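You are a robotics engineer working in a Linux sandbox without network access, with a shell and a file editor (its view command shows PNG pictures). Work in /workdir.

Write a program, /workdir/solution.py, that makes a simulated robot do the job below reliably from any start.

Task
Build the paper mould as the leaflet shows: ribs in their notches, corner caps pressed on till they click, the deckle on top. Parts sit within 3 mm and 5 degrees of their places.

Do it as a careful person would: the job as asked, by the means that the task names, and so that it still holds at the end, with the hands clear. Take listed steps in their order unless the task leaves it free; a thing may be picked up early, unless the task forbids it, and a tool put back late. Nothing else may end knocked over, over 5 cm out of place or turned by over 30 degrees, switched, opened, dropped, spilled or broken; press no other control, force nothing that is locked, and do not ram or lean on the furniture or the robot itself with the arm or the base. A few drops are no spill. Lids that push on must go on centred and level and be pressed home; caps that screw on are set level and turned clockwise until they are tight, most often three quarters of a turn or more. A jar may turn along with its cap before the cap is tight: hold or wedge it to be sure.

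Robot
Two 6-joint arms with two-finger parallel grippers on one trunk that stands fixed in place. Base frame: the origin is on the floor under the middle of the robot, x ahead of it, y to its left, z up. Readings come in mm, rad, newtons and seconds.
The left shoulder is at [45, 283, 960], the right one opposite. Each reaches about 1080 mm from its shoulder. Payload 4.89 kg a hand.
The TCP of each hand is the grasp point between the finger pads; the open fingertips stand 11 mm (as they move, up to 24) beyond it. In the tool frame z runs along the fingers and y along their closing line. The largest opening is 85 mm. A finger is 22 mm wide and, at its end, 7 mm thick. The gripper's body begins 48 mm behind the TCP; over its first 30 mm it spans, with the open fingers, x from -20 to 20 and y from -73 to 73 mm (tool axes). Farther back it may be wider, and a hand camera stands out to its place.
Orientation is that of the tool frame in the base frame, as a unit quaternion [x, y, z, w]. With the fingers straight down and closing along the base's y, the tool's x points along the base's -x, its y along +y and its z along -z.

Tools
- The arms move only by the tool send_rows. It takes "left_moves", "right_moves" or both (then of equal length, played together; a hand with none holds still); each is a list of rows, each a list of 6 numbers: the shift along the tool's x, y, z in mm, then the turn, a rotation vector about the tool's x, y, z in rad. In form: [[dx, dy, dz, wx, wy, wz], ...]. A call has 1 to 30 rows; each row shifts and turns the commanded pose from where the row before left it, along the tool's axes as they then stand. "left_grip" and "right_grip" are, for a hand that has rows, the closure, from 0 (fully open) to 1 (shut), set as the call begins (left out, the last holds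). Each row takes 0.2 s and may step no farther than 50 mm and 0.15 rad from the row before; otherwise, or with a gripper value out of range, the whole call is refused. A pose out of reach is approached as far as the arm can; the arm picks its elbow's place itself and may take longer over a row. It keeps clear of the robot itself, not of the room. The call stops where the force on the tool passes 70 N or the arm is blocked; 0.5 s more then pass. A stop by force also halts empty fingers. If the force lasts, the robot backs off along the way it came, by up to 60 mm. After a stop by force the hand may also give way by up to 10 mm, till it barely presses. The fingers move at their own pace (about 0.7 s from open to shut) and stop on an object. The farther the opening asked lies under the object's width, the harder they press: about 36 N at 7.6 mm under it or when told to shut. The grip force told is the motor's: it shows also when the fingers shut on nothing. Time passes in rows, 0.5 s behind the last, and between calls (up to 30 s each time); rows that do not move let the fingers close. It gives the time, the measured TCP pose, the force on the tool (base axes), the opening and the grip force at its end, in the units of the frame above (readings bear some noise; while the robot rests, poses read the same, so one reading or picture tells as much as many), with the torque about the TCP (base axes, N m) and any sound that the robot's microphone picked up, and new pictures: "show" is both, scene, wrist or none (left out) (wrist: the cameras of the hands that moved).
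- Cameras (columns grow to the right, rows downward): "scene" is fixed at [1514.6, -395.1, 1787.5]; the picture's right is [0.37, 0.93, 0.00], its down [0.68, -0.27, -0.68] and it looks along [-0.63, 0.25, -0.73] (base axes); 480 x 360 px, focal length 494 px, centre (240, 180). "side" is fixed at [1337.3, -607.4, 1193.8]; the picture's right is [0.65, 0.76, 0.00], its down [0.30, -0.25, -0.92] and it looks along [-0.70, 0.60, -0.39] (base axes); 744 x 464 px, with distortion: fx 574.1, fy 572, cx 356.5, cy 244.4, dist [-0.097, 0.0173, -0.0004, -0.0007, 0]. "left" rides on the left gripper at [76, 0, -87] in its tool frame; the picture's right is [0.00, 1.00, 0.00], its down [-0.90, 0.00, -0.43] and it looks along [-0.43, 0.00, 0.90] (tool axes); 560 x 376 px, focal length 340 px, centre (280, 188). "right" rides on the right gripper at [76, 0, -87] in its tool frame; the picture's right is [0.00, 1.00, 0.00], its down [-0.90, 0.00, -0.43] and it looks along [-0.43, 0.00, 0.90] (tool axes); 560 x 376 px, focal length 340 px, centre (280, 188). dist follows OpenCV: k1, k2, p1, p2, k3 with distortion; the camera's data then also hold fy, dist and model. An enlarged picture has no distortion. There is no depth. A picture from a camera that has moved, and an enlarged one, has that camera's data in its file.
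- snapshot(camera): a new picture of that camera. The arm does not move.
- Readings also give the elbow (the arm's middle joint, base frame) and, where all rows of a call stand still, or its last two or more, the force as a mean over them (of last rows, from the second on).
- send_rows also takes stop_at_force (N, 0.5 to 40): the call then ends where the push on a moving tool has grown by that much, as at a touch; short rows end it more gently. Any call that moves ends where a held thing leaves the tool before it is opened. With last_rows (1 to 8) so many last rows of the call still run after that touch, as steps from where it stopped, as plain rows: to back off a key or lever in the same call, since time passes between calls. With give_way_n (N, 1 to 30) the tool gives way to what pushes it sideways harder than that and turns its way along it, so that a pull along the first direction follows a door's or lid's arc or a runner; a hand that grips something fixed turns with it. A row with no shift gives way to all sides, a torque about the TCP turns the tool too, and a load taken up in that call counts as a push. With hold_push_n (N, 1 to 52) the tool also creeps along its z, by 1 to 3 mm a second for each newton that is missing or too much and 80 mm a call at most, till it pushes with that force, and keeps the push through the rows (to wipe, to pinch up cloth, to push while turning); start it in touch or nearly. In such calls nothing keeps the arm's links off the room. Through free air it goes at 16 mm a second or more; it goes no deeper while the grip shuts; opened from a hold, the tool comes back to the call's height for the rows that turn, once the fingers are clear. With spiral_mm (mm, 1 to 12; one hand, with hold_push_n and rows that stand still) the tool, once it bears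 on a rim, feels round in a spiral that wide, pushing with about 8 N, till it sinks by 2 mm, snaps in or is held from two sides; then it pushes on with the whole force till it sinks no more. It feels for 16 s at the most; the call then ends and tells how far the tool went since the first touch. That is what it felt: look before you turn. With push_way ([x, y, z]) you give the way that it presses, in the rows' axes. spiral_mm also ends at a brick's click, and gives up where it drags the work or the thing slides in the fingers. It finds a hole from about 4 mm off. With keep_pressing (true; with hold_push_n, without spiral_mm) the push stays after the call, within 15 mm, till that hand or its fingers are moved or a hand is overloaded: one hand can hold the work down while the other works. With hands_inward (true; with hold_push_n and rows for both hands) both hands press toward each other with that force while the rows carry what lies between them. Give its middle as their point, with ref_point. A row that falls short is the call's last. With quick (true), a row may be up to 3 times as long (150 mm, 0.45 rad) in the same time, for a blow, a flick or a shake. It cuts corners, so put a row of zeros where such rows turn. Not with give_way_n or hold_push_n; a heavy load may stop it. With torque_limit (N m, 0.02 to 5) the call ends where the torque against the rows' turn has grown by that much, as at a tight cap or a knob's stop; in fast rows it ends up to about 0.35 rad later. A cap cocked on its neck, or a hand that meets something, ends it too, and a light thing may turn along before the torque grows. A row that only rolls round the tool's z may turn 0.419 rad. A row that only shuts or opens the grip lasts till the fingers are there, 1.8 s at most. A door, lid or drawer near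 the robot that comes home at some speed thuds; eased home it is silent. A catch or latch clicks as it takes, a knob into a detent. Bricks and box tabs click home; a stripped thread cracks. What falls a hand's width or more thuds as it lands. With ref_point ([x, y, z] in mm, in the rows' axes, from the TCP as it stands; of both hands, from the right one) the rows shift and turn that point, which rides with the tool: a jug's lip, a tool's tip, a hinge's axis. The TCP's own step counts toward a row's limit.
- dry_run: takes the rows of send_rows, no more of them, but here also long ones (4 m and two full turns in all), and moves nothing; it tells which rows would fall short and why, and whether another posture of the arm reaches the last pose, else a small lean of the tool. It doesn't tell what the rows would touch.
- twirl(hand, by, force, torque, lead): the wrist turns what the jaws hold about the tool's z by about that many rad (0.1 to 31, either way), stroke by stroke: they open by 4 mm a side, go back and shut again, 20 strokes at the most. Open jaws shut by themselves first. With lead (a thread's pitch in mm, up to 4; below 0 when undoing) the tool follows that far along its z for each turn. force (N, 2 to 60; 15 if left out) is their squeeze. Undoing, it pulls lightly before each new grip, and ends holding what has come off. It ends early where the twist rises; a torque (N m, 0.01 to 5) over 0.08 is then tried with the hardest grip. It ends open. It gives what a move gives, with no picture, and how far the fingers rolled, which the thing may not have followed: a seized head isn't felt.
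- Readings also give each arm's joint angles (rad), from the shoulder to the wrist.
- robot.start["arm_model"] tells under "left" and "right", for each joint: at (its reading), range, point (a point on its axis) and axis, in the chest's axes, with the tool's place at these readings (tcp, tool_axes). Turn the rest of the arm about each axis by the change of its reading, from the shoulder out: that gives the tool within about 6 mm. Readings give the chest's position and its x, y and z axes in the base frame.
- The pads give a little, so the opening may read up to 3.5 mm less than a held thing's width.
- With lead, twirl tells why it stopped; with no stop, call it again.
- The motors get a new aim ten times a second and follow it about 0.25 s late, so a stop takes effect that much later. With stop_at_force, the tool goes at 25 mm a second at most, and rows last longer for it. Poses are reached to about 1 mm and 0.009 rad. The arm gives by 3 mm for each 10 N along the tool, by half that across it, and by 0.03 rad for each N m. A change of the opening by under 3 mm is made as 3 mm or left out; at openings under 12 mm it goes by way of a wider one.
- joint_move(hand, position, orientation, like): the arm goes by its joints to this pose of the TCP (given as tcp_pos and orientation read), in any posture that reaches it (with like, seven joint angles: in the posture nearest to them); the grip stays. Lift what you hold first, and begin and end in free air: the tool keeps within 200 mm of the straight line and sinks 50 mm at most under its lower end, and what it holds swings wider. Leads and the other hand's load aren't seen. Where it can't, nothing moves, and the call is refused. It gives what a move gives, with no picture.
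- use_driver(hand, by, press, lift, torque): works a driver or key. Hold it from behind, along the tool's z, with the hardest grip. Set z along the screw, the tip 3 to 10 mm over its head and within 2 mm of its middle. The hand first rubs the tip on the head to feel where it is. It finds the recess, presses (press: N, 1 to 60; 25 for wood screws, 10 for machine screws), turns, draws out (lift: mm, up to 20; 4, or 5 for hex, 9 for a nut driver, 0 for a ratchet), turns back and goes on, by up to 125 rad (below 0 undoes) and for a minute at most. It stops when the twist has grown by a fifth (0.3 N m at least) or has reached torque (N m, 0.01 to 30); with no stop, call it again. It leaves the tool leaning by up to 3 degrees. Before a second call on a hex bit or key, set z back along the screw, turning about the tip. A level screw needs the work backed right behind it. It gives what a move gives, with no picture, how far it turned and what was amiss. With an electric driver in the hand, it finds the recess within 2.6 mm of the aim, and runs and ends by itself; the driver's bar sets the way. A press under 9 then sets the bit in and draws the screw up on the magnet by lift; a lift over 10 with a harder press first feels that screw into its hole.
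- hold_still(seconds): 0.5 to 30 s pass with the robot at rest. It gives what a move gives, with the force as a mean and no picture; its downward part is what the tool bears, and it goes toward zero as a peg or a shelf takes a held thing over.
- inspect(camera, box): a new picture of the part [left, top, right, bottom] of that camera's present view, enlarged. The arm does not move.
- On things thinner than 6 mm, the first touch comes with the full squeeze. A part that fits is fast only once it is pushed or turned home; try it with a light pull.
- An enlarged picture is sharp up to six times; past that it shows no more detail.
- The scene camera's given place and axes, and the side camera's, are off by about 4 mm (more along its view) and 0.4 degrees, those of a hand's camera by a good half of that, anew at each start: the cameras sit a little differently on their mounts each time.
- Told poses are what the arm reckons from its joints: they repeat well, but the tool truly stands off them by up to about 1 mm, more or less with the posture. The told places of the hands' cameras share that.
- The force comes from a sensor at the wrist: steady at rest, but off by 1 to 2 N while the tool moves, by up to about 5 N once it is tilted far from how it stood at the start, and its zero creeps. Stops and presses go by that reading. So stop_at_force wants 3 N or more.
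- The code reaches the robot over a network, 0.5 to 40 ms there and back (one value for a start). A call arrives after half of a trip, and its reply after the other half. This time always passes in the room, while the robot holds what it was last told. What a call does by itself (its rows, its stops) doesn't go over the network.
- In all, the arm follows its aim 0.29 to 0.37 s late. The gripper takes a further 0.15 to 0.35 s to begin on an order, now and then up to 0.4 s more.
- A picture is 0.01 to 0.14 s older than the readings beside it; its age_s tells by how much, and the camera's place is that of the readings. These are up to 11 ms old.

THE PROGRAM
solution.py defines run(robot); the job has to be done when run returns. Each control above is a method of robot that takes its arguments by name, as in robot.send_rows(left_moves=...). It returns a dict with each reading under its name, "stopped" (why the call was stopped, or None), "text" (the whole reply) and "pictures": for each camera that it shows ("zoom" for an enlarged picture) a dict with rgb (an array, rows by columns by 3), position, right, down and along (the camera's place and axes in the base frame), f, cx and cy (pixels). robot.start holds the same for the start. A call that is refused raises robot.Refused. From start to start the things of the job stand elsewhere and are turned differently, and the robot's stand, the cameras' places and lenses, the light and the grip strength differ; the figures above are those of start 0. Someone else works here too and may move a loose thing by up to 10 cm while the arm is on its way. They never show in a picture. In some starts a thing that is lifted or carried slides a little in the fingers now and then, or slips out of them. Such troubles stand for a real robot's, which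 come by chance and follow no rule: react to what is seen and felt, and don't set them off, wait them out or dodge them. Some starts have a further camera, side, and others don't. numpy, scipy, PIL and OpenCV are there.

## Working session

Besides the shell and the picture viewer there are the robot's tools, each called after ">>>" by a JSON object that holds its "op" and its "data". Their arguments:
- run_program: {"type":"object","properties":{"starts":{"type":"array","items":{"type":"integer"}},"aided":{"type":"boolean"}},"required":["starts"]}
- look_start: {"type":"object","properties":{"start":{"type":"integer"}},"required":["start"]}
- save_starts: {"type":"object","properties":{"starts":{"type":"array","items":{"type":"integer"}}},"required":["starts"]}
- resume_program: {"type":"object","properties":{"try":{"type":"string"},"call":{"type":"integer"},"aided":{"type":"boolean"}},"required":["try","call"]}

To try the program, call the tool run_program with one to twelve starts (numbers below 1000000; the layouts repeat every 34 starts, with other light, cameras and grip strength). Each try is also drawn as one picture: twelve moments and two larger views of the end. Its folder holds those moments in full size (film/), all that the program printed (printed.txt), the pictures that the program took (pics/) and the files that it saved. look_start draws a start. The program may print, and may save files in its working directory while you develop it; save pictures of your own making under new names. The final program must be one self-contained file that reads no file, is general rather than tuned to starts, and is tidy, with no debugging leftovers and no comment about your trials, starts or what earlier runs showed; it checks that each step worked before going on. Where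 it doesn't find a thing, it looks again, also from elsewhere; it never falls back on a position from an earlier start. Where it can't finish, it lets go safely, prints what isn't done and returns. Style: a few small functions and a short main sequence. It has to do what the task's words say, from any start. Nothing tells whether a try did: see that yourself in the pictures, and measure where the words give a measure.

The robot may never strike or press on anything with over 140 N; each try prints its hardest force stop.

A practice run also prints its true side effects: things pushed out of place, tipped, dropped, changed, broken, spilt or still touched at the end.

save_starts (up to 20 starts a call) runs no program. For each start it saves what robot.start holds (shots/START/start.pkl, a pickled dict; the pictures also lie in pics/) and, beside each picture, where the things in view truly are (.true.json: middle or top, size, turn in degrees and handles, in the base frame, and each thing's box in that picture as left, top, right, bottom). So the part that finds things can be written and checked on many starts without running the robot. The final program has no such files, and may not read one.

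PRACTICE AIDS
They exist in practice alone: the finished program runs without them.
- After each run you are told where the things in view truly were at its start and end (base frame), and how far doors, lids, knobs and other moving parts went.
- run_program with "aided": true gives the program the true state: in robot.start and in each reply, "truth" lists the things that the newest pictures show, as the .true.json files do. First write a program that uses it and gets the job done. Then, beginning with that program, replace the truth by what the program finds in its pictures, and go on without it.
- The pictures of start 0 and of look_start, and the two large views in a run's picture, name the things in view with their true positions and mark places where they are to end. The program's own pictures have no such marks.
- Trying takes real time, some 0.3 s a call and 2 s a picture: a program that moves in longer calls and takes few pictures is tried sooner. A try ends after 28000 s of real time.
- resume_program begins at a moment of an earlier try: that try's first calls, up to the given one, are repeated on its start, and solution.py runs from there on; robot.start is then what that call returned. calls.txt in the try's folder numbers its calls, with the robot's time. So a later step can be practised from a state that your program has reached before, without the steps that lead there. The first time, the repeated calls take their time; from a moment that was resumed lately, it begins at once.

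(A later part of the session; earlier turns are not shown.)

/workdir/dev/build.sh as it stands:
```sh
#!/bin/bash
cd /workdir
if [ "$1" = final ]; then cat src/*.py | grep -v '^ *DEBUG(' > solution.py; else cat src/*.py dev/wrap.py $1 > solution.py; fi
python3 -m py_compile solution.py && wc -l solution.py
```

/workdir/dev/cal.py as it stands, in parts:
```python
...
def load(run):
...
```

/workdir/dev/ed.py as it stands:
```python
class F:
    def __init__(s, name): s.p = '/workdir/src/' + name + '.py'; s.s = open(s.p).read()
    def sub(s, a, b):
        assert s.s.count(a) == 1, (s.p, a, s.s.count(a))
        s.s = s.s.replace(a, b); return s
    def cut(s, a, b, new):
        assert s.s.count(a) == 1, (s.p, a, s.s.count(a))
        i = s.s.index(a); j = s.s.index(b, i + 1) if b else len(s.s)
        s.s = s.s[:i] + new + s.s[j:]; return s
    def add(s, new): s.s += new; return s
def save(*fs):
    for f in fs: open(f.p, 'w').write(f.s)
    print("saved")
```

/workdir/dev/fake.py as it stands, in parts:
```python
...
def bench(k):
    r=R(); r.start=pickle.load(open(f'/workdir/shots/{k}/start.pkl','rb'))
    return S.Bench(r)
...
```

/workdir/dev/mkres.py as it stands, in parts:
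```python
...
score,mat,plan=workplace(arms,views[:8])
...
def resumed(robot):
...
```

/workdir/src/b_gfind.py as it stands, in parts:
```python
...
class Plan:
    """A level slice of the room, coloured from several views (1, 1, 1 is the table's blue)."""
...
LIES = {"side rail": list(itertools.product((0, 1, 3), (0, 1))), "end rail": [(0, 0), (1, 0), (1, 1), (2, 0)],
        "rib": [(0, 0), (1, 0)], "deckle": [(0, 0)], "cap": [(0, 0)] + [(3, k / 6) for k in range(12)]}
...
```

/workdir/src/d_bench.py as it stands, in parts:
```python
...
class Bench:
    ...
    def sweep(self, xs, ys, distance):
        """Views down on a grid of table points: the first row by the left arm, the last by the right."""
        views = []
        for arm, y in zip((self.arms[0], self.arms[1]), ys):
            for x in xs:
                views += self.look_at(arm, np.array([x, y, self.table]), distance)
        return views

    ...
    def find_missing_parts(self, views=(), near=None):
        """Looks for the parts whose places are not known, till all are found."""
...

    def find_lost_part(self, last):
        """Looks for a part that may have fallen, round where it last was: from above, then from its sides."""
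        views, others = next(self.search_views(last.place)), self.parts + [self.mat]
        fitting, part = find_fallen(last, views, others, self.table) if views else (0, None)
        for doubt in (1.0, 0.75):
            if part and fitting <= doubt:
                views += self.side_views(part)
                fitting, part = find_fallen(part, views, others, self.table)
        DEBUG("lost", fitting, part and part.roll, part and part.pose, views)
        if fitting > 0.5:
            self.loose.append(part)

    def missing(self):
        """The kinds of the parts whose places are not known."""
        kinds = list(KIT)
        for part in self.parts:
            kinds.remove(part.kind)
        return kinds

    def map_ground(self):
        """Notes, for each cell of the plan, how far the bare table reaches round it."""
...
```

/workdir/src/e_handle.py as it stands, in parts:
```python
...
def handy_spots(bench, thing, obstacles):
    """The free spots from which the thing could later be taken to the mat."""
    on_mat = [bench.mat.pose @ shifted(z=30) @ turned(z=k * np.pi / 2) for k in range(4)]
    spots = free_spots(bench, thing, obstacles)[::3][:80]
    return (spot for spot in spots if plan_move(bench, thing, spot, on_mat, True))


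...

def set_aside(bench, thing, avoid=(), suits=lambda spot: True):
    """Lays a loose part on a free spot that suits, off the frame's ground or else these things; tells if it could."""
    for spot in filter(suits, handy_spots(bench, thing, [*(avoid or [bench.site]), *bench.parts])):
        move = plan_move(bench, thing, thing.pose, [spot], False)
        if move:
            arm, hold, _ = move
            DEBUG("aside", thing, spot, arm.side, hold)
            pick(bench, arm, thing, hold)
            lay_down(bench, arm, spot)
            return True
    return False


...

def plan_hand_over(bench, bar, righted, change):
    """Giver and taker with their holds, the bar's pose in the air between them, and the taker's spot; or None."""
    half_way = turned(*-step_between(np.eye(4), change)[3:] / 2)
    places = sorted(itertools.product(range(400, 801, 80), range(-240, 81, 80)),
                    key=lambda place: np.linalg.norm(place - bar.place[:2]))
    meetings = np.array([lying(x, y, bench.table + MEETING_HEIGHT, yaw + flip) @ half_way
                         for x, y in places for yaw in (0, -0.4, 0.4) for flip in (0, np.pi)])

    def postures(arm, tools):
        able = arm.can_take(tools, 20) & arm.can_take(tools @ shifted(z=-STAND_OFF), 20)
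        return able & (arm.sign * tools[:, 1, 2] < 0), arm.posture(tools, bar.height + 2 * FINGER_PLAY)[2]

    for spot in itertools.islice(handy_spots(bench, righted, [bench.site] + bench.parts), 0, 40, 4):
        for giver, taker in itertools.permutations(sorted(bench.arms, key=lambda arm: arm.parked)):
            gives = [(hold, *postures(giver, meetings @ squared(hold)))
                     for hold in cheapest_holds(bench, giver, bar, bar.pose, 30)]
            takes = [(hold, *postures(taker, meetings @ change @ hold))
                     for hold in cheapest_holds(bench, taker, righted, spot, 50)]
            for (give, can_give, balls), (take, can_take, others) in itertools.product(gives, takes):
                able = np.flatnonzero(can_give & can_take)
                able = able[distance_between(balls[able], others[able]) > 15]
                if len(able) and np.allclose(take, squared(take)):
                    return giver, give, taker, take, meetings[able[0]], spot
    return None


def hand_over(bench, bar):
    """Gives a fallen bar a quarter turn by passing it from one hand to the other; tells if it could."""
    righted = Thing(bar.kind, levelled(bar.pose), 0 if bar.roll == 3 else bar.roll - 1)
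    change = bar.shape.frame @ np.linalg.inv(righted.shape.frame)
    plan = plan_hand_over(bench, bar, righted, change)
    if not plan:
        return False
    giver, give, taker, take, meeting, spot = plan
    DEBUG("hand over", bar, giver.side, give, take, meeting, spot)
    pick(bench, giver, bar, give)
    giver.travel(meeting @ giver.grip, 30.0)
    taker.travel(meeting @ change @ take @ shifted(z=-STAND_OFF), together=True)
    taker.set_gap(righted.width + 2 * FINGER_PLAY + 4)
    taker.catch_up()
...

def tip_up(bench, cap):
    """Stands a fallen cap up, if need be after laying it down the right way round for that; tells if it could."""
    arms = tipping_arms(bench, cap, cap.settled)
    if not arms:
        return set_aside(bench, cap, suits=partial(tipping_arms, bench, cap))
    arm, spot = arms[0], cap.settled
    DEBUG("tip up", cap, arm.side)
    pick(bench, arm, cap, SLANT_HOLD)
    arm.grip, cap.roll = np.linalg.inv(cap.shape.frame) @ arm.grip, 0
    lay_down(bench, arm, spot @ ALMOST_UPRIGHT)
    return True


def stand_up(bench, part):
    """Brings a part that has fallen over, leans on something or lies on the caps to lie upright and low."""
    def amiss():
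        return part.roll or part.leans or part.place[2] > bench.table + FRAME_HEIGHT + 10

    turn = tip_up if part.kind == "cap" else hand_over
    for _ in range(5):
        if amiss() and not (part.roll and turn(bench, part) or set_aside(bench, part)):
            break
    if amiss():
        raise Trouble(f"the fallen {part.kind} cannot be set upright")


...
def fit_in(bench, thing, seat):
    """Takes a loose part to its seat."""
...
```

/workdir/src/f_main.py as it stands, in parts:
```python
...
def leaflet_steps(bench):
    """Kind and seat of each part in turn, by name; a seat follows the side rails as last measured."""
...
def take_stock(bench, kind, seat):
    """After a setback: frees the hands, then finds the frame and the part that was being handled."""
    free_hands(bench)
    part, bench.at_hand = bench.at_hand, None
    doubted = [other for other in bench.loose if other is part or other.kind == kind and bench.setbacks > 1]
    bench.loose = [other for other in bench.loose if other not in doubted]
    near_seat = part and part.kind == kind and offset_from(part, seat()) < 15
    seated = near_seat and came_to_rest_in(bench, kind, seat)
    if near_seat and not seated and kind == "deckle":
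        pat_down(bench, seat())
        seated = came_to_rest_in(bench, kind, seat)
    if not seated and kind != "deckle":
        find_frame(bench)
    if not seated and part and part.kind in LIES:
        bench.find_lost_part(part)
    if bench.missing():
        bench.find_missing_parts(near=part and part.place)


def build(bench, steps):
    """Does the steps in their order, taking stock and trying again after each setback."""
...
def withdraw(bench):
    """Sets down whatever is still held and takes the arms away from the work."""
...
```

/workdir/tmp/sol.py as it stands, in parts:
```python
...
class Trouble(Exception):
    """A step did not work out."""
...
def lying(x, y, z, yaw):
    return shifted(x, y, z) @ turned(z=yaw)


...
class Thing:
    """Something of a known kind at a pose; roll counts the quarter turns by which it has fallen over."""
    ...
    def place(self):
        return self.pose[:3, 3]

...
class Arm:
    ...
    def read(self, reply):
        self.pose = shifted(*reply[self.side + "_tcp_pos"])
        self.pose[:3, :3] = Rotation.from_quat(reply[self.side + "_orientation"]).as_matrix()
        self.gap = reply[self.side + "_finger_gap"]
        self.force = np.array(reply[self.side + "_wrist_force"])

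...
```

```bash
cd /workdir/dev && python3 - <<'EOF'
from ed import *
e=F('e_handle')
e.sub('''def set_aside(bench, thing, avoid=(), suits=lambda spot: True):
    """Lays a loose part on a free spot that suits, off the frame's ground or else these things; tells if it could."""
    for spot in filter(suits, handy_spots(bench, thing, [*(avoid or [bench.site]), *bench.parts])):
''','''def set_aside(bench, thing, avoid=None, suits=lambda spot: True):
    """Lays a loose part on a free spot that suits, off the frame's ground or else these things; tells if it could."""
    for spot in filter(suits, handy_spots(bench, thing, ([bench.site] if avoid is None else avoid) + bench.parts)):
''')
e.sub('''def plan_hand_over(bench, bar, righted, change):
''','''def plan_hand_over(bench, bar, righted, change, avoid):
''')
e.sub('''    for spot in itertools.islice(handy_spots(bench, righted, [bench.site] + bench.parts), 0, 40, 4):
''','''    obstacles = avoid + [part for part in bench.parts if part is not bar]
    for spot in itertools.islice(handy_spots(bench, righted, obstacles), 0, 40, 4):
''')
e.sub('''def hand_over(bench, bar):
''','''def hand_over(bench, bar, avoid):
''')
e.sub('''    plan = plan_hand_over(bench, bar, righted, change)
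''','''    plan = plan_hand_over(bench, bar, righted, change, avoid)
''')
e.sub('''def tip_up(bench, cap):
''','''def tip_up(bench, cap, avoid):
''')
e.sub('''        return set_aside(bench, cap, suits=partial(tipping_arms, bench, cap))
''','''        return set_aside(bench, cap, avoid, partial(tipping_arms, bench, cap))
''')
e.sub('''    turn = tip_up if part.kind == "cap" else hand_over
    for _ in range(5):
        if amiss() and not (part.roll and turn(bench, part) or set_aside(bench, part)):
            break
''','''    turn = tip_up if part.kind == "cap" else hand_over
    for _ in range(5):
        if amiss() and not (part.roll and (turn(bench, part, [bench.site]) or turn(bench, part, []))
                            or set_aside(bench, part) or set_aside(bench, part, [])):
            break
''')
save(e)
e=F('f_main')
e.sub('''    if not seated and part and part.kind in LIES:
        bench.find_lost_part(part)
''','''    for other in doubted:
        if other.kind in LIES and (not seated if other is part else other.roll or other.leans):
            bench.find_lost_part(other)
''')
save(e)
EOF
cd /workdir; grep -n "at_hand" src/*.py; python3 dev/mkres.py 039_start213 tmp/r213.py; python3 - <<'EOF'
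import pickle
L=[(k,p.tolist(),r) for k,p,r in pickle.load(open('/workdir/tmp/loose213.pkl','rb'))]
open('/workdir/dev/p14.py','w').write(open('/workdir/tmp/r213.py').read()+f'''
_L = {L!r}
def _run(robot):
    b = resumed(robot); steps = leaflet_steps(b)
    b.built["labelled side rail"] = Thing("side rail", lying(599, -50, 742, 0))
    b.loose = [Thing(k, np.array(p), r) for k, p, r in _L]
    views = b.sweep((330, 560, 790, 1000), (170, -160), 460)
    b.plan = Plan(views, (*b.mat.place[:2] + (40, 20), b.table + 8), (500, 340)); b.map_ground()
    b.at_hand = b.loose[-1]; b.setbacks = 2
    take_stock(b, *steps["plain side rail"])
    build(b, steps); withdraw(b); print(list(b.built)[-1])
''')
EOF
dev/build.sh dev/p14.py
```

```text
saved
saved
src/d_bench.py:17:        self.mat = self.leaflet = self.plan = self.ground = self.at_hand = None
src/e_handle.py:171:    bench.at_hand, screen = thing, bench.loose_screen
src/f_main.py:36:    bench.at_hand = screen
src/f_main.py:282:    bench.at_hand = part
src/f_main.py:292:    bench.built[name], bench.at_hand, bench.setbacks = part, None, 0
src/f_main.py:319:    part, bench.at_hand = bench.at_hand, None
0.9462402177611432 [599.83  19.42 738.48]
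2161 solution.py
```

```bash
cd /workdir/dev && python3 - <<'EOF'
from ed import *
e=F('f_main')
e.sub('''    for other in doubted:
        if other.kind in LIES and (not seated if other is part else other.roll or other.leans):
            bench.find_lost_part(other)
    if bench.missing():
        bench.find_missing_parts(near=part and part.place)
''','''    bench.find_again([other for other in doubted if other is not part or not seated], part)
''')
save(e)
e=F('d_bench')
e.sub('''    def find_lost_part(self, last):
        """Looks for a part that may have fallen, round where it last was: from above, then from its sides."""
''','''    def find_lost_part(self, last):
        """Looks for a part that may have fallen, round where it last was: from above, then from its sides."""
        if last.kind not in LIES or last.kind not in self.missing():
            return
''')
e.sub('''    def missing(self):
''','''    def find_again(self, parts, handled):
        """Finds these parts anew: first those that may lie fallen over, then the upright ones, then what is left."""
        for part in parts:
            if part is handled or part.roll or part.leans:
                self.find_lost_part(part)
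        if self.missing():
            self.find_missing_parts(near=handled and handled.place)
        for part in parts:
            self.find_lost_part(part)

    def missing(self):
''')
save(e)
EOF
cd /workdir; dev/build.sh dev/p14.py
```

```text
saved
saved
2169 solution.py
```

>>> {"op": "resume_program", "data": {"try": "039_start213", "call": 175, "aided": true}}

```text
start 213: the program ran to its end; ended at 979 s after 469 calls; force stops 0; side effects: none; picture: runs/042_start213/film.png
truly, at the start (base frame, mm): labelled side rail middle [681.0, 55.0, 759.0], turned -109.0 degrees; plain side rail middle [660.0, -198.0, 757.0], turned 3.0 degrees; end rail middle [443.0, -81.0, 751.0], turned -2.0 degrees; end rail middle [332.0, -104.0, 751.0], turned 116.0 degrees; mould rib middle [600.0, 41.0, 749.0], turned -169.0 degrees; mould rib middle [903.0, -134.0, 747.0], turned -160.0 degrees; mould rib middle [745.0, -135.0, 747.0], turned -108.0 degrees; mould rib middle [987.0, -109.0, 747.0], turned 4.0 degrees; wire screen middle [315.0, 113.0, 757.0], turned -3.0 degrees; deckle frame middle [855.0, 79.0, 746.0], turned 1.0 degrees; corner cap middle [591.0, -118.0, 748.0], turned -156.0 degrees; corner cap middle [528.0, -44.0, 750.0], turned 149.0 degrees; corner cap middle [496.0, 60.0, 750.0], turned -164.0 degrees; mould leaflet middle [674.0, 311.0, 873.0], turned 3.0 degrees
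truly, at the end (base frame, mm): labelled side rail middle [601.0, -51.0, 759.0], turned 0.0 degrees; plain side rail middle [600.0, 88.0, 759.0], turned -180.0 degrees; end rail middle [506.0, 19.0, 753.0], turned 1.0 degrees; end rail middle [694.0, 19.0, 753.0], turned -179.0 degrees; mould rib middle [550.0, 18.0, 757.0], turned 1.0 degrees; mould rib middle [617.0, 18.0, 757.0], turned -179.0 degrees; mould rib middle [583.0, 20.0, 757.0], turned -179.0 degrees; mould rib middle [652.0, 18.0, 757.0], turned 1.0 degrees; wire screen middle [600.0, 18.0, 765.0], turned 0.0 degrees; deckle frame middle [600.0, 18.0, 773.0], turned 0.0 degrees; corner cap middle [695.0, -51.0, 775.0], turned -155.0 degrees; corner cap middle [694.0, 88.0, 775.0], turned -60.0 degrees; corner cap middle [507.0, -51.0, 775.0], turned 149.0 degrees; corner cap middle [506.0, 87.0, 775.0], turned -163.0 degrees
deckle
```

```bash
cd /workdir; grep -E "TROUBLE|lost|hand over|aside|patted|STEP (plain|end rail 1|rib 1|deckle)|loose" runs/042_start213/log.txt | cut -c1-230; sed -n '/^def stand_up/,/^def sight/p;/^def settle_deckle/,/^def offset_from/p' src/e_handle.py; sed -n '/^def take_stock/,/^def build/p' src/f_main.py
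```

```text
#44 lost 0.65 3 P[ 651.5 -160.2  743.9][19.2  0.1 11.2] (v28 v30 v32 v34 v36 v38 v41 v44)
#44 STEP plain side rail
#44 hand over <side rail~~~ [ 651.5 -160.2  743.9] 11.2> right P[-0.  0. 31.][180.   0. 180.] P[-51.   0.  31.][180.   0. 180.] P[ 640.  -160.   848.5][45.  0.  0.] P[619.8  19.4 740.5][ 0.   0.  11.2]
#98 STEP end rail 1
#145 STEP rib 1
#214 aside <rib [ 987.6 -110.3  739. ] -86.1> P[ 763.8 -108.6  738.5][  0.    0.  -86.1] right P[ 0.  -5.7 29.3][-162.8    0.    -0. ]
#419 STEP deckle
#443 patted 0.11 [-1.8  1.5  8.6] left
#448 patted 0.11 [-2.3  1.8  9.3] left
#453 patted 0.41 [ 0.1 -0.2  1. ] left
#458 patted 0.31 [-2.9  2.4 10.6] left
def stand_up(bench, part):
    """Brings a part that has fallen over, leans on something or lies on the caps to lie upright and low."""
    def amiss():
        return part.roll or part.leans or part.place[2] > bench.table + FRAME_HEIGHT + 10

    turn = tip_up if part.kind == "cap" else hand_over
    for _ in range(5):
        if amiss() and not (part.roll and (turn(bench, part, [bench.site]) or turn(bench, part, []))
                            or set_aside(bench, part) or set_aside(bench, part, [])):
            break
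    if amiss():
        raise Trouble(f"the fallen {part.kind} cannot be set upright")


def sight(bench, arm, seat, close):
def settle_deckle(bench, deckle, seat):
    """Pats the deckle down; lifts it and fits it anew where it still hangs."""
    for _ in range(2):
        if pat_down(bench, seat()) or pat_down(bench, seat()):
            return
        fit_in(bench, deckle, seat)
    if not pat_down(bench, seat()):
        raise Trouble("the deckle does not lie flat")


def offset_from(thing, seat):
def take_stock(bench, kind, seat):
    """After a setback: frees the hands, then finds the frame and the part that was being handled."""
    free_hands(bench)
    part, bench.at_hand = bench.at_hand, None
    doubted = [other for other in bench.loose if other is part or other.kind == kind and bench.setbacks > 1]
    bench.loose = [other for other in bench.loose if other not in doubted]
    near_seat = part and part.kind == kind and offset_from(part, seat()) < 15
    seated = near_seat and came_to_rest_in(bench, kind, seat)
    if near_seat and not seated and kind == "deckle":
        pat_down(bench, seat())
        seated = came_to_rest_in(bench, kind, seat)
    if not seated and kind != "deckle":
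        find_frame(bench)
    bench.find_again([other for other in doubted if other is not part or not seated], part)


def build(bench, steps):
```

```bash
cd /workdir/dev && python3 - <<'EOF'
from ed import *
e=F('e_handle')
e.sub('''    turn = tip_up if part.kind == "cap" else hand_over
    for _ in range(5):
        if amiss() and not (part.roll and (turn(bench, part, [bench.site]) or turn(bench, part, []))
                            or set_aside(bench, part) or set_aside(bench, part, [])):
            break
''','''    turn = tip_up if part.kind == "cap" else hand_over
    for _ in range(5):
        moves = [turn, set_aside] if part.roll else [set_aside]
        if amiss() and not any(move(bench, part, avoid) for move in moves for avoid in ([bench.site], [])):
            break
''')
e.sub('''    """Pats the deckle down; lifts it and fits it anew where it still hangs."""
    for _ in range(2):
        if pat_down(bench, seat()) or pat_down(bench, seat()):
            return
        fit_in(bench, deckle, seat)
    if not pat_down(bench, seat()):
        raise Trouble("the deckle does not lie flat")
''','''    """Pats the deckle down, twice if need be; lifts it and fits it anew while it still hangs."""
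    for _ in range(3):
        if any(pat_down(bench, seat()) for _ in range(2)):
            return
        fit_in(bench, deckle, seat)
    raise Trouble("the deckle does not lie flat")
''')
save(e)
EOF
cd /workdir; cat dev/p13.py - > dev/p15.py <<'EOF'
_pd = pat_down; _n = [0]
def pat_down(bench, seat):
    _n[0] += 1
    return False if _n[0] <= 2 else _pd(bench, seat)
EOF
dev/build.sh dev/p15.py
```

```text
saved
2168 solution.py
```

>>> {"op": "resume_program", "data": {"try": "039_start219", "call": 518, "aided": true}}

```text
start 219: the program ran to its end; ended at 760 s after 51 calls; force stops 0; side effects: none; picture: runs/043_start219/film.png
truly, at the start (base frame, mm): labelled side rail middle [604.0, -144.0, 759.0], turned 0.0 degrees; plain side rail middle [573.0, -229.0, 757.0], turned -164.0 degrees; end rail middle [416.0, -205.0, 751.0], turned -1.0 degrees; end rail middle [327.0, -193.0, 751.0], turned -9.0 degrees; mould rib middle [598.0, -60.0, 749.0], turned -99.0 degrees; mould rib middle [956.0, 23.0, 747.0], turned 170.0 degrees; mould rib middle [847.0, -200.0, 747.0], turned 23.0 degrees; mould rib middle [1013.0, -164.0, 747.0], turned -8.0 degrees; wire screen middle [351.0, 4.0, 757.0], turned -4.0 degrees; deckle frame middle [782.0, 1.0, 748.0], turned 96.0 degrees; corner cap middle [574.0, -294.0, 748.0], turned -35.0 degrees; corner cap middle [608.0, 64.0, 748.0], turned -3.0 degrees; corner cap middle [500.0, -95.0, 750.0], turned 32.0 degrees; mould leaflet middle [664.0, 237.0, 873.0], turned 2.0 degrees
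truly, at the end (base frame, mm): labelled side rail middle [599.0, -149.0, 759.0], turned 0.0 degrees; end rail middle [506.0, -80.0, 753.0], turned -1.0 degrees; end rail middle [694.0, -80.0, 753.0], turned 0.0 degrees; wire screen middle [600.0, -80.0, 765.0], turned 0.0 degrees; deckle frame middle [601.0, -80.0, 773.0], turned 180.0 degrees; corner cap middle [693.0, -150.0, 775.0], turned -35.0 degrees; corner cap middle [505.0, -149.0, 775.0], turned 32.0 degrees
deckle
```

```bash
cd /workdir; cut -c1-170 runs/043_start219/log.txt; dev/build.sh final; python3 dev/lint.py | head -4; cp solution.py tmp/final_044.py
```

```text
#0 STEP deckle
#0 fit in <deckle [599.6 -80.5 766.5] -0.3> right P[-94.   -0.   26.5][180.   0. -90.]
#2 frame 0.82 [0.18 -1.08 0.36|0 1 -3.1] (v2)
#4 refit <deckle [599.3 -81.4 767.2] -0.1> 0.55 v4
#8 gripped <deckle [599.3 -81.4 767.2] -0.1> 22.00 [0.24 0.05 0.33|-8 -3 -1.0]
#11 held <deckle [599.  -82.8 824.6] -0.7> (0.59 0.78) [-0.51 -0.20 3.21|7 -1 -3.1] (v11)
#12 settle 0 [0.21 0.87 -0.00|0 0 3.4] 1.29
#14 held <deckle [599.8 -82.9 788.4] -0.8> (0.79 0.82) [0.20 -0.46 0.66|-20 1 -2.8] (v13 v14)
#14 align 0 [-0.02 1.30 -0.00|0 0 5.8] 2.02
#15 settle 1 [0.28 0.19 -0.00|0 0 -2.3] 0.48
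#17 held <deckle [599.6 -81.8 788.3] -0.4> (0.79 0.76) [-0.00 0.05 0.69|8 -0 0.2] (v16 v17)
#17 align 1 [0.24 0.24 -0.00|0 0 -1.6] 0.44
#18 lowered 2.60 [-0.8  0.   0.4] [0.40 0.53 2.60|4 -3 -0.4]
#24 patted -0.46 [-3.2 -1.1 10.9] right
#29 patted -0.26 [-2.1 -1.5  8.2] right
#34 patted -0.46 [0.5 0.6 0.3] right
#39 patted -0.76 [-2.7 -0.3 10.1] right
#45 frame 0.98 [0.30 0.41 -0.66|-0 -1 4.0] (v43 v44 v45)
#45   single <deckle [600.5 -80.5 766.2] -0.2> 0.98 (0.98)
#45 placed <deckle [600.5 -80.5 766.2] -0.2> True 0.87 (v43 v44 v45)
#46 put back P[598.6 -47.1 903.6][-180.   -25.3  -89.7] 85.10 v46
#51 end 760.10 112.04 1.68
2054 solution.py
unused def run
201 [(33, 'lay_screen'), (31, 'hand_over'), (28, 'push_screen_back'), (26, 'leaflet_steps'), (25, 'plan_hand_over'), (25, 'calibrate'), (24, 'posture'), (24, 'do_step'), (22, 'measure'), (21, 'grips'), (21, 'free_spots'), (21, 'fit_in')]
120 0 0
['            print(f"{failed}: {trouble}")', '        print("The arms are not parked:", trouble)', '        print("Stopped:", trouble)', '        print("Not done: " + ", ".join(undone) if undone else "The mould is built.")']
```

>>> {"op": "run_program", "data": {"starts": [224,225,226,227,228,230,231,232,233,234,247,253]}}

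```text
start 224: the program ran to its end; ended at 723 s after 501 calls; force stops 0; side effects: none; picture: runs/044_start224/film.png
truly, at the start (base frame, mm): labelled side rail middle [711.0, 124.0, 759.0], turned 94.0 degrees; plain side rail middle [663.0, -81.0, 758.0], turned -142.0 degrees; end rail middle [530.0, -63.0, 751.0], turned -7.0 degrees; end rail middle [469.0, -37.0, 751.0], turned -1.0 degrees; mould rib middle [882.0, -78.0, 747.0], turned 48.0 degrees; mould rib middle [627.0, 86.0, 749.0], turned -162.0 degrees; mould rib middle [780.0, 76.0, 749.0], turned -13.0 degrees; mould rib middle [1047.0, -88.0, 747.0], turned 123.0 degrees; wire screen middle [432.0, 149.0, 757.0], turned 4.0 degrees; deckle frame middle [977.0, 136.0, 746.0], turned -32.0 degrees; corner cap middle [406.0, -76.0, 748.0], turned -138.0 degrees; corner cap middle [337.0, -143.0, 748.0], turned 37.0 degrees; corner cap middle [468.0, -162.0, 748.0], turned 155.0 degrees; corner cap middle [339.0, 1.0, 748.0], turned -121.0 degrees; mould leaflet middle [774.0, 383.0, 873.0], turned -2.0 degrees
truly, at the end (base frame, mm): labelled side rail middle [700.0, 0.0, 759.0], turned 0.0 degrees; plain side rail middle [700.0, 139.0, 759.0], turned -180.0 degrees; end rail middle [606.0, 69.0, 753.0], turned 0.0 degrees; end rail middle [794.0, 69.0, 753.0], turned 0.0 degrees; mould rib middle [717.0, 69.0, 757.0], turned 0.0 degrees; mould rib middle [683.0, 69.0, 757.0], turned 0.0 degrees; mould rib middle [649.0, 68.0, 757.0], turned 0.0 degrees; mould rib middle [751.0, 69.0, 757.0], turned -180.0 degrees; wire screen middle [700.0, 70.0, 765.0], turned 0.0 degrees; deckle frame middle [699.0, 69.0, 773.0], turned 0.0 degrees; corner cap middle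 [606.0, 138.0, 775.0], turned -138.0 degrees; corner cap middle [794.0, 139.0, 775.0], turned 37.0 degrees; corner cap middle [606.0, 0.0, 775.0], turned 155.0 degrees; corner cap middle [794.0, 0.0, 775.0], turned -121.0 degrees
The mould is built.

start 225: the program ran to its end; ended at 722 s after 503 calls; force stops 0; side effects: none; picture: runs/044_start225/film.png
truly, at the start (base frame, mm): labelled side rail middle [620.0, -163.0, 757.0], turned 180.0 degrees; plain side rail middle [613.0, -205.0, 757.0], turned -178.0 degrees; end rail middle [355.0, -109.0, 751.0], turned 111.0 degrees; end rail middle [514.0, 21.0, 753.0], turned 5.0 degrees; mould rib middle [798.0, -191.0, 747.0], turned -170.0 degrees; mould rib middle [618.0, -21.0, 749.0], turned 124.0 degrees; mould rib middle [993.0, -107.0, 747.0], turned 6.0 degrees; mould rib middle [941.0, 103.0, 747.0], turned 18.0 degrees; wire screen middle [319.0, 69.0, 757.0], turned 19.0 degrees; deckle frame middle [812.0, 33.0, 746.0], turned 88.0 degrees; corner cap middle [554.0, -244.0, 748.0], turned 28.0 degrees; corner cap middle [249.0, -159.0, 748.0], turned 84.0 degrees; corner cap middle [461.0, -245.0, 748.0], turned -18.0 degrees; corner cap middle [364.0, -247.0, 748.0], turned -23.0 degrees; mould leaflet middle [658.0, 304.0, 873.0], turned 1.0 degrees
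truly, at the end (base frame, mm): labelled side rail middle [599.0, -99.0, 759.0], turned 0.0 degrees; plain side rail middle [601.0, 39.0, 759.0], turned 180.0 degrees; end rail middle [694.0, -30.0, 753.0], turned 179.0 degrees; end rail middle [506.0, -30.0, 753.0], turned 179.0 degrees; mould rib middle [583.0, -31.0, 757.0], turned 180.0 degrees; mould rib middle [549.0, -31.0, 757.0], turned 180.0 degrees; mould rib middle [651.0, -32.0, 757.0], turned 0.0 degrees; mould rib middle [617.0, -31.0, 757.0], turned 179.0 degrees; wire screen middle [600.0, -30.0, 765.0], turned 0.0 degrees; deckle frame middle [600.0, -30.0, 773.0], turned 180.0 degrees; corner cap middle [507.0, 39.0, 775.0], turned 28.0 degrees; corner cap middle [695.0, 39.0, 775.0], turned 85.0 degrees; corner cap middle [505.0, -99.0, 775.0], turned -19.0 degrees; corner cap middle [693.0, -100.0, 775.0], turned -22.0 degrees
The mould is built.

start 226: the program ran to its end; ended at 701 s after 509 calls; force stops 0; side effects: none; picture: runs/044_start226/film.png
truly, at the start (base frame, mm): labelled side rail middle [650.0, 1.0, 759.0], turned 0.0 degrees; plain side rail middle [681.0, 137.0, 759.0], turned -38.0 degrees; end rail middle [484.0, -53.0, 751.0], turned 3.0 degrees; end rail middle [428.0, -66.0, 751.0], turned -9.0 degrees; mould rib middle [711.0, -117.0, 747.0], turned 32.0 degrees; mould rib middle [1026.0, -66.0, 747.0], turned 134.0 degrees; mould rib middle [852.0, -91.0, 747.0], turned -159.0 degrees; mould rib middle [927.0, -72.0, 747.0], turned 9.0 degrees; wire screen middle [438.0, 137.0, 757.0], turned -4.0 degrees; deckle frame middle [944.0, 132.0, 746.0], turned 154.0 degrees; corner cap middle [530.0, -100.0, 748.0], turned -63.0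 degrees; corner cap middle [327.0, -47.0, 748.0], turned -131.0 degrees; corner cap middle [289.0, 55.0, 748.0], turned 96.0 degrees; corner cap middle [372.0, -64.0, 748.0], turned -10.0 degrees; mould leaflet middle [694.0, 372.0, 873.0], turned 2.0 degrees
truly, at the end (base frame, mm): labelled side rail middle [652.0, 1.0, 759.0], turned 0.0 degrees; plain side rail middle [652.0, 139.0, 759.0], turned 180.0 degrees; end rail middle [557.0, 70.0, 753.0], turned 0.0 degrees; end rail middle [746.0, 70.0, 753.0], turned 0.0 degrees; mould rib middle [601.0, 70.0, 757.0], turned 0.0 degrees; mould rib middle [703.0, 70.0, 757.0], turned 180.0 degrees; mould rib middle [635.0, 70.0, 757.0], turned 180.0 degrees; mould rib middle [669.0, 70.0, 757.0], turned 0.0 degrees; wire screen middle [651.0, 70.0, 765.0], turned 0.0 degrees; deckle frame middle [651.0, 70.0, 773.0], turned 180.0 degrees; corner cap middle [558.0, 1.0, 775.0], turned -62.0 degrees; corner cap middle [746.0, 1.0, 775.0], turned -131.0 degrees; corner cap middle [746.0, 139.0, 775.0], turned 96.0 degrees; corner cap middle [558.0, 139.0, 775.0], turned -10.0 degrees
end rail 2: the end rail is not in the fingers
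The mould is built.

start 227: the program ran to its end; ended at 740 s after 534 calls; force stops 0; side effects: none; picture: runs/044_start227/film.png
truly, at the start (base frame, mm): labelled side rail middle [695.0, 26.0, 759.0], turned 178.0 degrees; plain side rail middle [774.0, -128.0, 757.0], turned -170.0 degrees; end rail middle [541.0, -3.0, 751.0], turned 2.0 degrees; end rail middle [482.0, -62.0, 751.0], turned 7.0 degrees; mould rib middle [687.0, 161.0, 749.0], turned 171.0 degrees; mould rib middle [927.0, -84.0, 747.0], turned -160.0 degrees; mould rib middle [730.0, 156.0, 749.0], turned 2.0 degrees; mould rib middle [1035.0, -98.0, 747.0], turned 27.0 degrees; wire screen middle [397.0, 121.0, 757.0], turned 0.0 degrees; deckle frame middle [961.0, 109.0, 746.0], turned -14.0 degrees; corner cap middle [393.0, -105.0, 748.0], turned 33.0 degrees; corner cap middle [621.0, -140.0, 748.0], turned 108.0 degrees; corner cap middle [688.0, -59.0, 748.0], turned 10.0 degrees; corner cap middle [371.0, -37.0, 748.0], turned 72.0 degrees; mould leaflet middle [615.0, 374.0, 873.0], turned -8.0 degrees
truly, at the end (base frame, mm): labelled side rail middle [701.0, 0.0, 759.0], turned 0.0 degrees; plain side rail middle [700.0, 138.0, 759.0], turned -180.0 degrees; end rail middle [606.0, 69.0, 753.0], turned 0.0 degrees; end rail middle [795.0, 69.0, 753.0], turned 0.0 degrees; mould rib middle [649.0, 69.0, 757.0], turned -180.0 degrees; mould rib middle [717.0, 68.0, 757.0], turned 0.0 degrees; mould rib middle [683.0, 68.0, 757.0], turned -180.0 degrees; mould rib middle [751.0, 69.0, 757.0], turned -180.0 degrees; wire screen middle [700.0, 69.0, 765.0], turned 0.0 degrees; deckle frame middle [700.0, 68.0, 773.0], turned 0.0 degrees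; corner cap middle [795.0, 0.0, 775.0], turned 33.0 degrees; corner cap middle [606.0, 138.0, 775.0], turned 108.0 degrees; corner cap middle [607.0, 0.0, 775.0], turned 10.0 degrees; corner cap middle [794.0, 138.0, 775.0], turned 72.0 degrees; mould leaflet middle [615.0, 374.0, 873.0], turned -8.0 degrees
The mould is built.

start 228: the program ran to its end; ended at 70 s after 38 calls; force stops 0; side effects: none; picture: runs/044_start228/film.png
truly, at the start (base frame, mm): labelled side rail middle [650.0, -149.0, 759.0], turned 0.0 degrees; plain side rail middle [664.0, -248.0, 757.0], turned -154.0 degrees; end rail middle [667.0, -56.0, 753.0], turned -63.0 degrees; end rail middle [471.0, -231.0, 751.0], turned 7.0 degrees; mould rib middle [811.0, -238.0, 747.0], turned 5.0 degrees; mould rib middle [817.0, -94.0, 748.0], turned -143.0 degrees; mould rib middle [902.0, -246.0, 747.0], turned 145.0 degrees; mould rib middle [940.0, -107.0, 747.0], turned -42.0 degrees; wire screen middle [392.0, -28.0, 757.0], turned 2.0 degrees; deckle frame middle [960.0, 123.0, 746.0], turned 67.0 degrees; corner cap middle [535.0, -304.0, 748.0], turned -23.0 degrees; corner cap middle [539.0, -222.0, 748.0], turned 50.0 degrees; corner cap middle [549.0, -60.0, 750.0], turned 65.0 degrees; corner cap middle [318.0, -301.0, 748.0], turned -128.0 degrees; mould leaflet middle [576.0, 203.0, 873.0], turned 3.0 degrees
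truly, at the end (base frame, mm): labelled side rail middle [650.0, -149.0, 759.0], turned 0.0 degrees; plain side rail middle [664.0, -248.0, 757.0], turned -154.0 degrees; end rail middle [667.0, -56.0, 753.0], turned -63.0 degrees; end rail middle [471.0, -231.0, 751.0], turned 7.0 degrees; mould rib middle [811.0, -238.0, 747.0], turned 5.0 degrees; mould rib middle [817.0, -94.0, 748.0], turned -143.0 degrees; mould rib middle [902.0, -246.0, 747.0], turned 145.0 degrees; mould rib middle [940.0, -107.0, 747.0], turned -42.0 degrees; wire screen middle [392.0, -28.0, 757.0], turned 2.0 degrees; deckle frame middle [960.0, 123.0, 746.0], turned 67.0 degrees; corner cap middle [535.0, -304.0, 748.0], turned -23.0 degrees; corner cap middle [539.0, -222.0, 748.0], turned 50.0 degrees; corner cap middle [549.0, -60.0, 750.0], turned 65.0 degrees; corner cap middle [318.0, -301.0, 748.0], turned -128.0 degrees
Stopped: the mat and the leaflet were not found
Not done: labelled side rail, plain side rail, end rail 1, end rail 2, rib 1, rib 2, rib 3, rib 4, screen, cap 1, cap 2, cap 3, cap 4, deckle

start 230: the program ran to its end; ended at 748 s after 522 calls; force stops 0; side effects: none; picture: runs/044_start230/film.png
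truly, at the start (base frame, mm): labelled side rail middle [600.0, -99.0, 759.0], turned 0.0 degrees; plain side rail middle [635.0, -211.0, 757.0], turned -178.0 degrees; end rail middle [672.0, 43.0, 753.0], turned 144.0 degrees; end rail middle [330.0, -152.0, 751.0], turned -31.0 degrees; mould rib middle [888.0, -185.0, 747.0], turned 117.0 degrees; mould rib middle [856.0, -112.0, 747.0], turned 80.0 degrees; mould rib middle [738.0, -161.0, 747.0], turned -98.0 degrees; mould rib middle [1013.0, -99.0, 747.0], turned 5.0 degrees; wire screen middle [362.0, 56.0, 757.0], turned -1.0 degrees; deckle frame middle [854.0, 54.0, 746.0], turned 4.0 degrees; corner cap middle [474.0, -242.0, 748.0], turned -5.0 degrees; corner cap middle [540.0, -40.0, 750.0], turned 80.0 degrees; corner cap middle [357.0, -256.0, 748.0], turned 33.0 degrees; mould leaflet middle [684.0, 291.0, 873.0], turned 2.0 degrees
truly, at the end (base frame, mm): labelled side rail middle [602.0, -99.0, 759.0], turned 0.0 degrees; plain side rail middle [601.0, 39.0, 759.0], turned -180.0 degrees; end rail middle [507.0, -30.0, 753.0], turned -180.0 degrees; end rail middle [695.0, -30.0, 753.0], turned 0.0 degrees; mould rib middle [618.0, -30.0, 757.0], turned -180.0 degrees; mould rib middle [584.0, -30.0, 757.0], turned -179.0 degrees; mould rib middle [550.0, -31.0, 757.0], turned 1.0 degrees; mould rib middle [652.0, -31.0, 757.0], turned -180.0 degrees; wire screen middle [601.0, -30.0, 765.0], turned 0.0 degrees; deckle frame middle [601.0, -30.0, 773.0], turned 1.0 degrees; corner cap middle [507.0, 39.0, 775.0], turned -5.0 degrees; corner cap middle [508.0, -99.0, 775.0], turned 81.0 degrees; corner cap middle [696.0, -99.0, 775.0], turned 28.0 degrees
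rib 4: the right arm did not get to [651. -30. 832.]: stopped in row 6 (right hand): the held thing left the tool; the commanded pose is now the measured one
rib 4: the right arm did not get to [ 807. -177.  868.]: stopped in row 6 (right hand): the held thing left the tool; the commanded pose is now the measured one
The mould is built.

start 231: the program ran to its end; ended at 704 s after 496 calls; force stops 0; side effects: none; picture: runs/044_start231/film.png
truly, at the start (base frame, mm): labelled side rail middle [583.0, 23.0, 759.0], turned 9.0 degrees; plain side rail middle [665.0, -106.0, 757.0], turned 178.0 degrees; end rail middle [557.0, -50.0, 751.0], turned -87.0 degrees; end rail middle [406.0, -73.0, 751.0], turned -8.0 degrees; mould rib middle [719.0, 198.0, 747.0], turned 89.0 degrees; mould rib middle [852.0, -91.0, 747.0], turned 9.0 degrees; mould rib middle [752.0, -57.0, 747.0], turned 79.0 degrees; mould rib middle [908.0, -80.0, 747.0], turned 14.0 degrees; wire screen middle [354.0, 108.0, 757.0], turned 2.0 degrees; deckle frame middle [947.0, 108.0, 746.0], turned -6.0 degrees; corner cap middle [682.0, 76.0, 750.0], turned 65.0 degrees; corner cap middle [465.0, -111.0, 748.0], turned 173.0 degrees; corner cap middle [498.0, 183.0, 748.0], turned 152.0 degrees; corner cap middle [322.0, -16.0, 748.0], turned 178.0 degrees; mould leaflet middle [687.0, 338.0, 873.0], turned 2.0 degrees
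truly, at the end (base frame, mm): labelled side rail middle [650.0, 2.0, 759.0], turned 0.0 degrees; plain side rail middle [650.0, 140.0, 759.0], turned 180.0 degrees; end rail middle [556.0, 72.0, 753.0], turned 0.0 degrees; end rail middle [744.0, 70.0, 753.0], turned 0.0 degrees; mould rib middle [599.0, 70.0, 757.0], turned -180.0 degrees; mould rib middle [667.0, 70.0, 757.0], turned 0.0 degrees; mould rib middle [632.0, 70.0, 757.0], turned -180.0 degrees; mould rib middle [701.0, 70.0, 757.0], turned 0.0 degrees; wire screen middle [649.0, 71.0, 765.0], turned 0.0 degrees; deckle frame middle [650.0, 71.0, 773.0], turned 0.0 degrees; corner cap middle [744.0, 1.0, 775.0], turned 63.0 degrees; corner cap middle [556.0, 2.0, 775.0], turned 174.0 degrees; corner cap middle [556.0, 141.0, 775.0], turned 151.0 degrees; corner cap middle [744.0, 140.0, 775.0], turned 179.0 degrees
end rail 2: the end rail is not in the fingers
The mould is built.

start 232: the program ran to its end; ended at 720 s after 509 calls; force stops 0; side effects: none; picture: runs/044_start232/film.png
truly, at the start (base frame, mm): labelled side rail middle [603.0, -84.0, 759.0], turned 1.0 degrees; plain side rail middle [600.0, -199.0, 757.0], turned 171.0 degrees; end rail middle [373.0, -166.0, 751.0], turned 174.0 degrees; end rail middle [630.0, 28.0, 753.0], turned -123.0 degrees; mould rib middle [769.0, -125.0, 747.0], turned 1.0 degrees; mould rib middle [808.0, -188.0, 747.0], turned -6.0 degrees; mould rib middle [990.0, -176.0, 747.0], turned -146.0 degrees; mould rib middle [886.0, -168.0, 747.0], turned -27.0 degrees; wire screen middle [359.0, 29.0, 757.0], turned -1.0 degrees; deckle frame middle [892.0, 33.0, 746.0], turned -86.0 degrees; corner cap middle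 [303.0, -206.0, 748.0], turned -140.0 degrees; corner cap middle [532.0, 28.0, 750.0], turned 116.0 degrees; corner cap middle [266.0, -233.0, 748.0], turned -32.0 degrees; mould leaflet middle [648.0, 259.0, 873.0], turned -1.0 degrees
truly, at the end (base frame, mm): labelled side rail middle [600.0, -98.0, 759.0], turned 0.0 degrees; plain side rail middle [600.0, 40.0, 759.0], turned -180.0 degrees; end rail middle [506.0, -29.0, 753.0], turned -180.0 degrees; end rail middle [694.0, -28.0, 753.0], turned 0.0 degrees; mould rib middle [549.0, -30.0, 757.0], turned 0.0 degrees; mould rib middle [583.0, -30.0, 757.0], turned 0.0 degrees; mould rib middle [651.0, -28.0, 757.0], turned -180.0 degrees; mould rib middle [617.0, -30.0, 757.0], turned 0.0 degrees; wire screen middle [600.0, -29.0, 765.0], turned 0.0 degrees; deckle frame middle [600.0, -29.0, 773.0], turned 0.0 degrees; corner cap middle [694.0, -98.0, 775.0], turned -140.0 degrees; corner cap middle [506.0, 40.0, 775.0], turned 116.0 degrees; corner cap middle [694.0, 40.0, 775.0], turned -33.0 degrees
The mould is built.

start 233: the program ran to its end; ended at 678 s after 489 calls; force stops 0; side effects: none; picture: runs/044_start233/film.png
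truly, at the start (base frame, mm): labelled side rail middle [600.0, -210.0, 757.0], turned 2.0 degrees; plain side rail middle [631.0, -256.0, 757.0], turned -177.0 degrees; end rail middle [531.0, -19.0, 753.0], turned -174.0 degrees; end rail middle [342.0, -298.0, 751.0], turned -87.0 degrees; mould rib middle [600.0, -145.0, 749.0], turned -104.0 degrees; mould rib middle [688.0, -298.0, 747.0], turned -87.0 degrees; mould rib middle [958.0, -246.0, 747.0], turned 90.0 degrees; mould rib middle [802.0, -196.0, 747.0], turned 38.0 degrees; wire screen middle [337.0, 1.0, 757.0], turned 3.0 degrees; deckle frame middle [895.0, 14.0, 746.0], turned 179.0 degrees; corner cap middle [454.0, -210.0, 748.0], turned -25.0 degrees; mould leaflet middle [681.0, 225.0, 873.0], turned -2.0 degrees
truly, at the end (base frame, mm): labelled side rail middle [600.0, -148.0, 759.0], turned 0.0 degrees; plain side rail middle [600.0, -10.0, 759.0], turned 180.0 degrees; end rail middle [506.0, -79.0, 753.0], turned 0.0 degrees; end rail middle [694.0, -79.0, 753.0], turned 0.0 degrees; mould rib middle [617.0, -78.0, 757.0], turned -180.0 degrees; mould rib middle [549.0, -80.0, 757.0], turned 0.0 degrees; mould rib middle [651.0, -79.0, 757.0], turned -180.0 degrees; mould rib middle [583.0, -78.0, 757.0], turned 0.0 degrees; wire screen middle [600.0, -79.0, 765.0], turned 0.0 degrees; deckle frame middle [600.0, -80.0, 773.0], turned 180.0 degrees; corner cap middle [506.0, -148.0, 775.0], turned -25.0 degrees; corner cap middle [694.0, -148.0, 775.0], turned 91.0 degrees
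The mould is built.

start 234: the program ran to its end; ended at 734 s after 500 calls; force stops 0; side effects: none; picture: runs/044_start234/film.png
truly, at the start (base frame, mm): labelled side rail middle [653.0, -44.0, 759.0], turned 0.0 degrees; plain side rail middle [650.0, -155.0, 757.0], turned 180.0 degrees; end rail middle [451.0, -124.0, 751.0], turned 2.0 degrees; end rail middle [620.0, 90.0, 753.0], turned -166.0 degrees; mould rib middle [498.0, -138.0, 747.0], turned -177.0 degrees; mould rib middle [710.0, -216.0, 747.0], turned 89.0 degrees; mould rib middle [879.0, -70.0, 747.0], turned -111.0 degrees; mould rib middle [943.0, -153.0, 747.0], turned 67.0 degrees; wire screen middle [388.0, 94.0, 757.0], turned 5.0 degrees; deckle frame middle [938.0, 72.0, 746.0], turned 2.0 degrees; corner cap middle [372.0, -102.0, 748.0], turned 34.0 degrees; corner cap middle [376.0, -20.0, 748.0], turned -37.0 degrees; corner cap middle [556.0, -197.0, 748.0], turned -12.0 degrees; corner cap middle [316.0, -133.0, 748.0], turned -43.0 degrees; mould leaflet middle [720.0, 317.0, 873.0], turned 3.0 degrees
truly, at the end (base frame, mm): labelled side rail middle [650.0, -49.0, 759.0], turned 0.0 degrees; plain side rail middle [650.0, 89.0, 759.0], turned 180.0 degrees; end rail middle [556.0, 20.0, 753.0], turned 0.0 degrees; end rail middle [744.0, 20.0, 753.0], turned 0.0 degrees; mould rib middle [599.0, 19.0, 757.0], turned -180.0 degrees; mould rib middle [633.0, 19.0, 757.0], turned -180.0 degrees; mould rib middle [667.0, 21.0, 757.0], turned -180.0 degrees; mould rib middle [701.0, 20.0, 757.0], turned 0.0 degrees; wire screen middle [650.0, 20.0, 765.0], turned 0.0 degrees; deckle frame middle [651.0, 20.0, 773.0], turned 0.0 degrees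; corner cap middle [744.0, -49.0, 775.0], turned 33.0 degrees; corner cap middle [556.0, 90.0, 775.0], turned -37.0 degrees; corner cap middle [556.0, -49.0, 775.0], turned -12.0 degrees; corner cap middle [744.0, 89.0, 775.0], turned -44.0 degrees
labelled side rail: the right arm did not get to [398. 244. 785.]: stopped in row 5 (right hand): the held thing left the tool; the commanded pose is now the measured one
The mould is built.

start 247: the program ran to its end; ended at 837 s after 572 calls; force stops 0; side effects: none; picture: runs/044_start247/film.png
truly, at the start (base frame, mm): labelled side rail middle [681.0, 55.0, 759.0], turned -109.0 degrees; plain side rail middle [660.0, -198.0, 757.0], turned 3.0 degrees; end rail middle [443.0, -81.0, 751.0], turned -2.0 degrees; end rail middle [332.0, -104.0, 751.0], turned 116.0 degrees; mould rib middle [600.0, 41.0, 749.0], turned -169.0 degrees; mould rib middle [903.0, -134.0, 747.0], turned -160.0 degrees; mould rib middle [745.0, -135.0, 747.0], turned -108.0 degrees; mould rib middle [987.0, -109.0, 747.0], turned 4.0 degrees; wire screen middle [315.0, 113.0, 757.0], turned -3.0 degrees; deckle frame middle [855.0, 79.0, 746.0], turned 1.0 degrees; corner cap middle [591.0, -118.0, 748.0], turned -156.0 degrees; corner cap middle [528.0, -44.0, 750.0], turned 149.0 degrees; mould leaflet middle [674.0, 311.0, 873.0], turned 3.0 degrees
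truly, at the end (base frame, mm): labelled side rail middle [600.0, -50.0, 759.0], turned 0.0 degrees; plain side rail middle [601.0, 89.0, 759.0], turned -180.0 degrees; end rail middle [506.0, 19.0, 753.0], turned 0.0 degrees; end rail middle [695.0, 20.0, 753.0], turned 180.0 degrees; mould rib middle [550.0, 19.0, 757.0], turned 0.0 degrees; mould rib middle [618.0, 18.0, 757.0], turned 180.0 degrees; mould rib middle [583.0, 21.0, 757.0], turned 180.0 degrees; mould rib middle [652.0, 18.0, 757.0], turned 0.0 degrees; wire screen middle [600.0, 20.0, 765.0], turned 0.0 degrees; deckle frame middle [600.0, 19.0, 773.0], turned 0.0 degrees; corner cap middle [694.0, -50.0, 775.0], turned -154.0 degrees; corner cap middle [695.0, 89.0, 775.0], turned -61.0 degrees; corner cap middle [507.0, 88.0, 775.0], turned -164.0 degrees
rib 3: the right arm did not get to [617.  19. 832.]: stopped in row 6 (right hand): the held thing left the tool; the commanded pose is now the measured one
The mould is built.

start 253: the program ran to its end; ended at 894 s after 612 calls; force stops 0; side effects: none; picture: runs/044_start253/film.png
truly, at the start (base frame, mm): labelled side rail middle [604.0, -144.0, 759.0], turned 0.0 degrees; plain side rail middle [573.0, -229.0, 757.0], turned -164.0 degrees; end rail middle [416.0, -205.0, 751.0], turned -1.0 degrees; end rail middle [327.0, -193.0, 751.0], turned -9.0 degrees; mould rib middle [598.0, -60.0, 749.0], turned -99.0 degrees; mould rib middle [956.0, 23.0, 747.0], turned 170.0 degrees; mould rib middle [847.0, -200.0, 747.0], turned 23.0 degrees; mould rib middle [1013.0, -164.0, 747.0], turned -8.0 degrees; wire screen middle [351.0, 4.0, 757.0], turned -4.0 degrees; deckle frame middle [782.0, 1.0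, 748.0], turned 96.0 degrees; corner cap middle [574.0, -294.0, 748.0], turned -35.0 degrees; corner cap middle [326.0, -301.0, 748.0], turned 19.0 degrees; corner cap middle [608.0, 64.0, 748.0], turned -3.0 degrees; corner cap middle [500.0, -95.0, 750.0], turned 32.0 degrees; mould leaflet middle [664.0, 237.0, 873.0], turned 2.0 degrees
truly, at the end (base frame, mm): labelled side rail middle [600.0, -149.0, 759.0], turned 0.0 degrees; plain side rail middle [600.0, -11.0, 759.0], turned -180.0 degrees; end rail middle [506.0, -81.0, 753.0], turned 0.0 degrees; end rail middle [694.0, -80.0, 753.0], turned 0.0 degrees; mould rib middle [549.0, -81.0, 757.0], turned 0.0 degrees; mould rib middle [617.0, -81.0, 757.0], turned -180.0 degrees; mould rib middle [583.0, -81.0, 757.0], turned 0.0 degrees; mould rib middle [651.0, -81.0, 757.0], turned 0.0 degrees; wire screen middle [600.0, -81.0, 765.0], turned 0.0 degrees; deckle frame middle [601.0, -81.0, 773.0], turned -180.0 degrees; corner cap middle [694.0, -149.0, 775.0], turned -33.0 degrees; corner cap middle [694.0, -11.0, 775.0], turned 21.0 degrees; corner cap middle [506.0, -12.0, 776.0], turned -3.0 degrees; corner cap middle [506.0, -150.0, 775.0], turned 32.0 degrees
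plain side rail: the side rail is not in the fingers
end rail 1: the right arm did not get to [505. -81. 827.]: stopped in row 6 (right hand): the held thing left the tool; the commanded pose is now the measured one
end rail 2: the right arm did not get to [693. -80. 828.]: stopped in row 5 (right hand): the held thing left the tool; the commanded pose is now the measured one
The mould is built.
```

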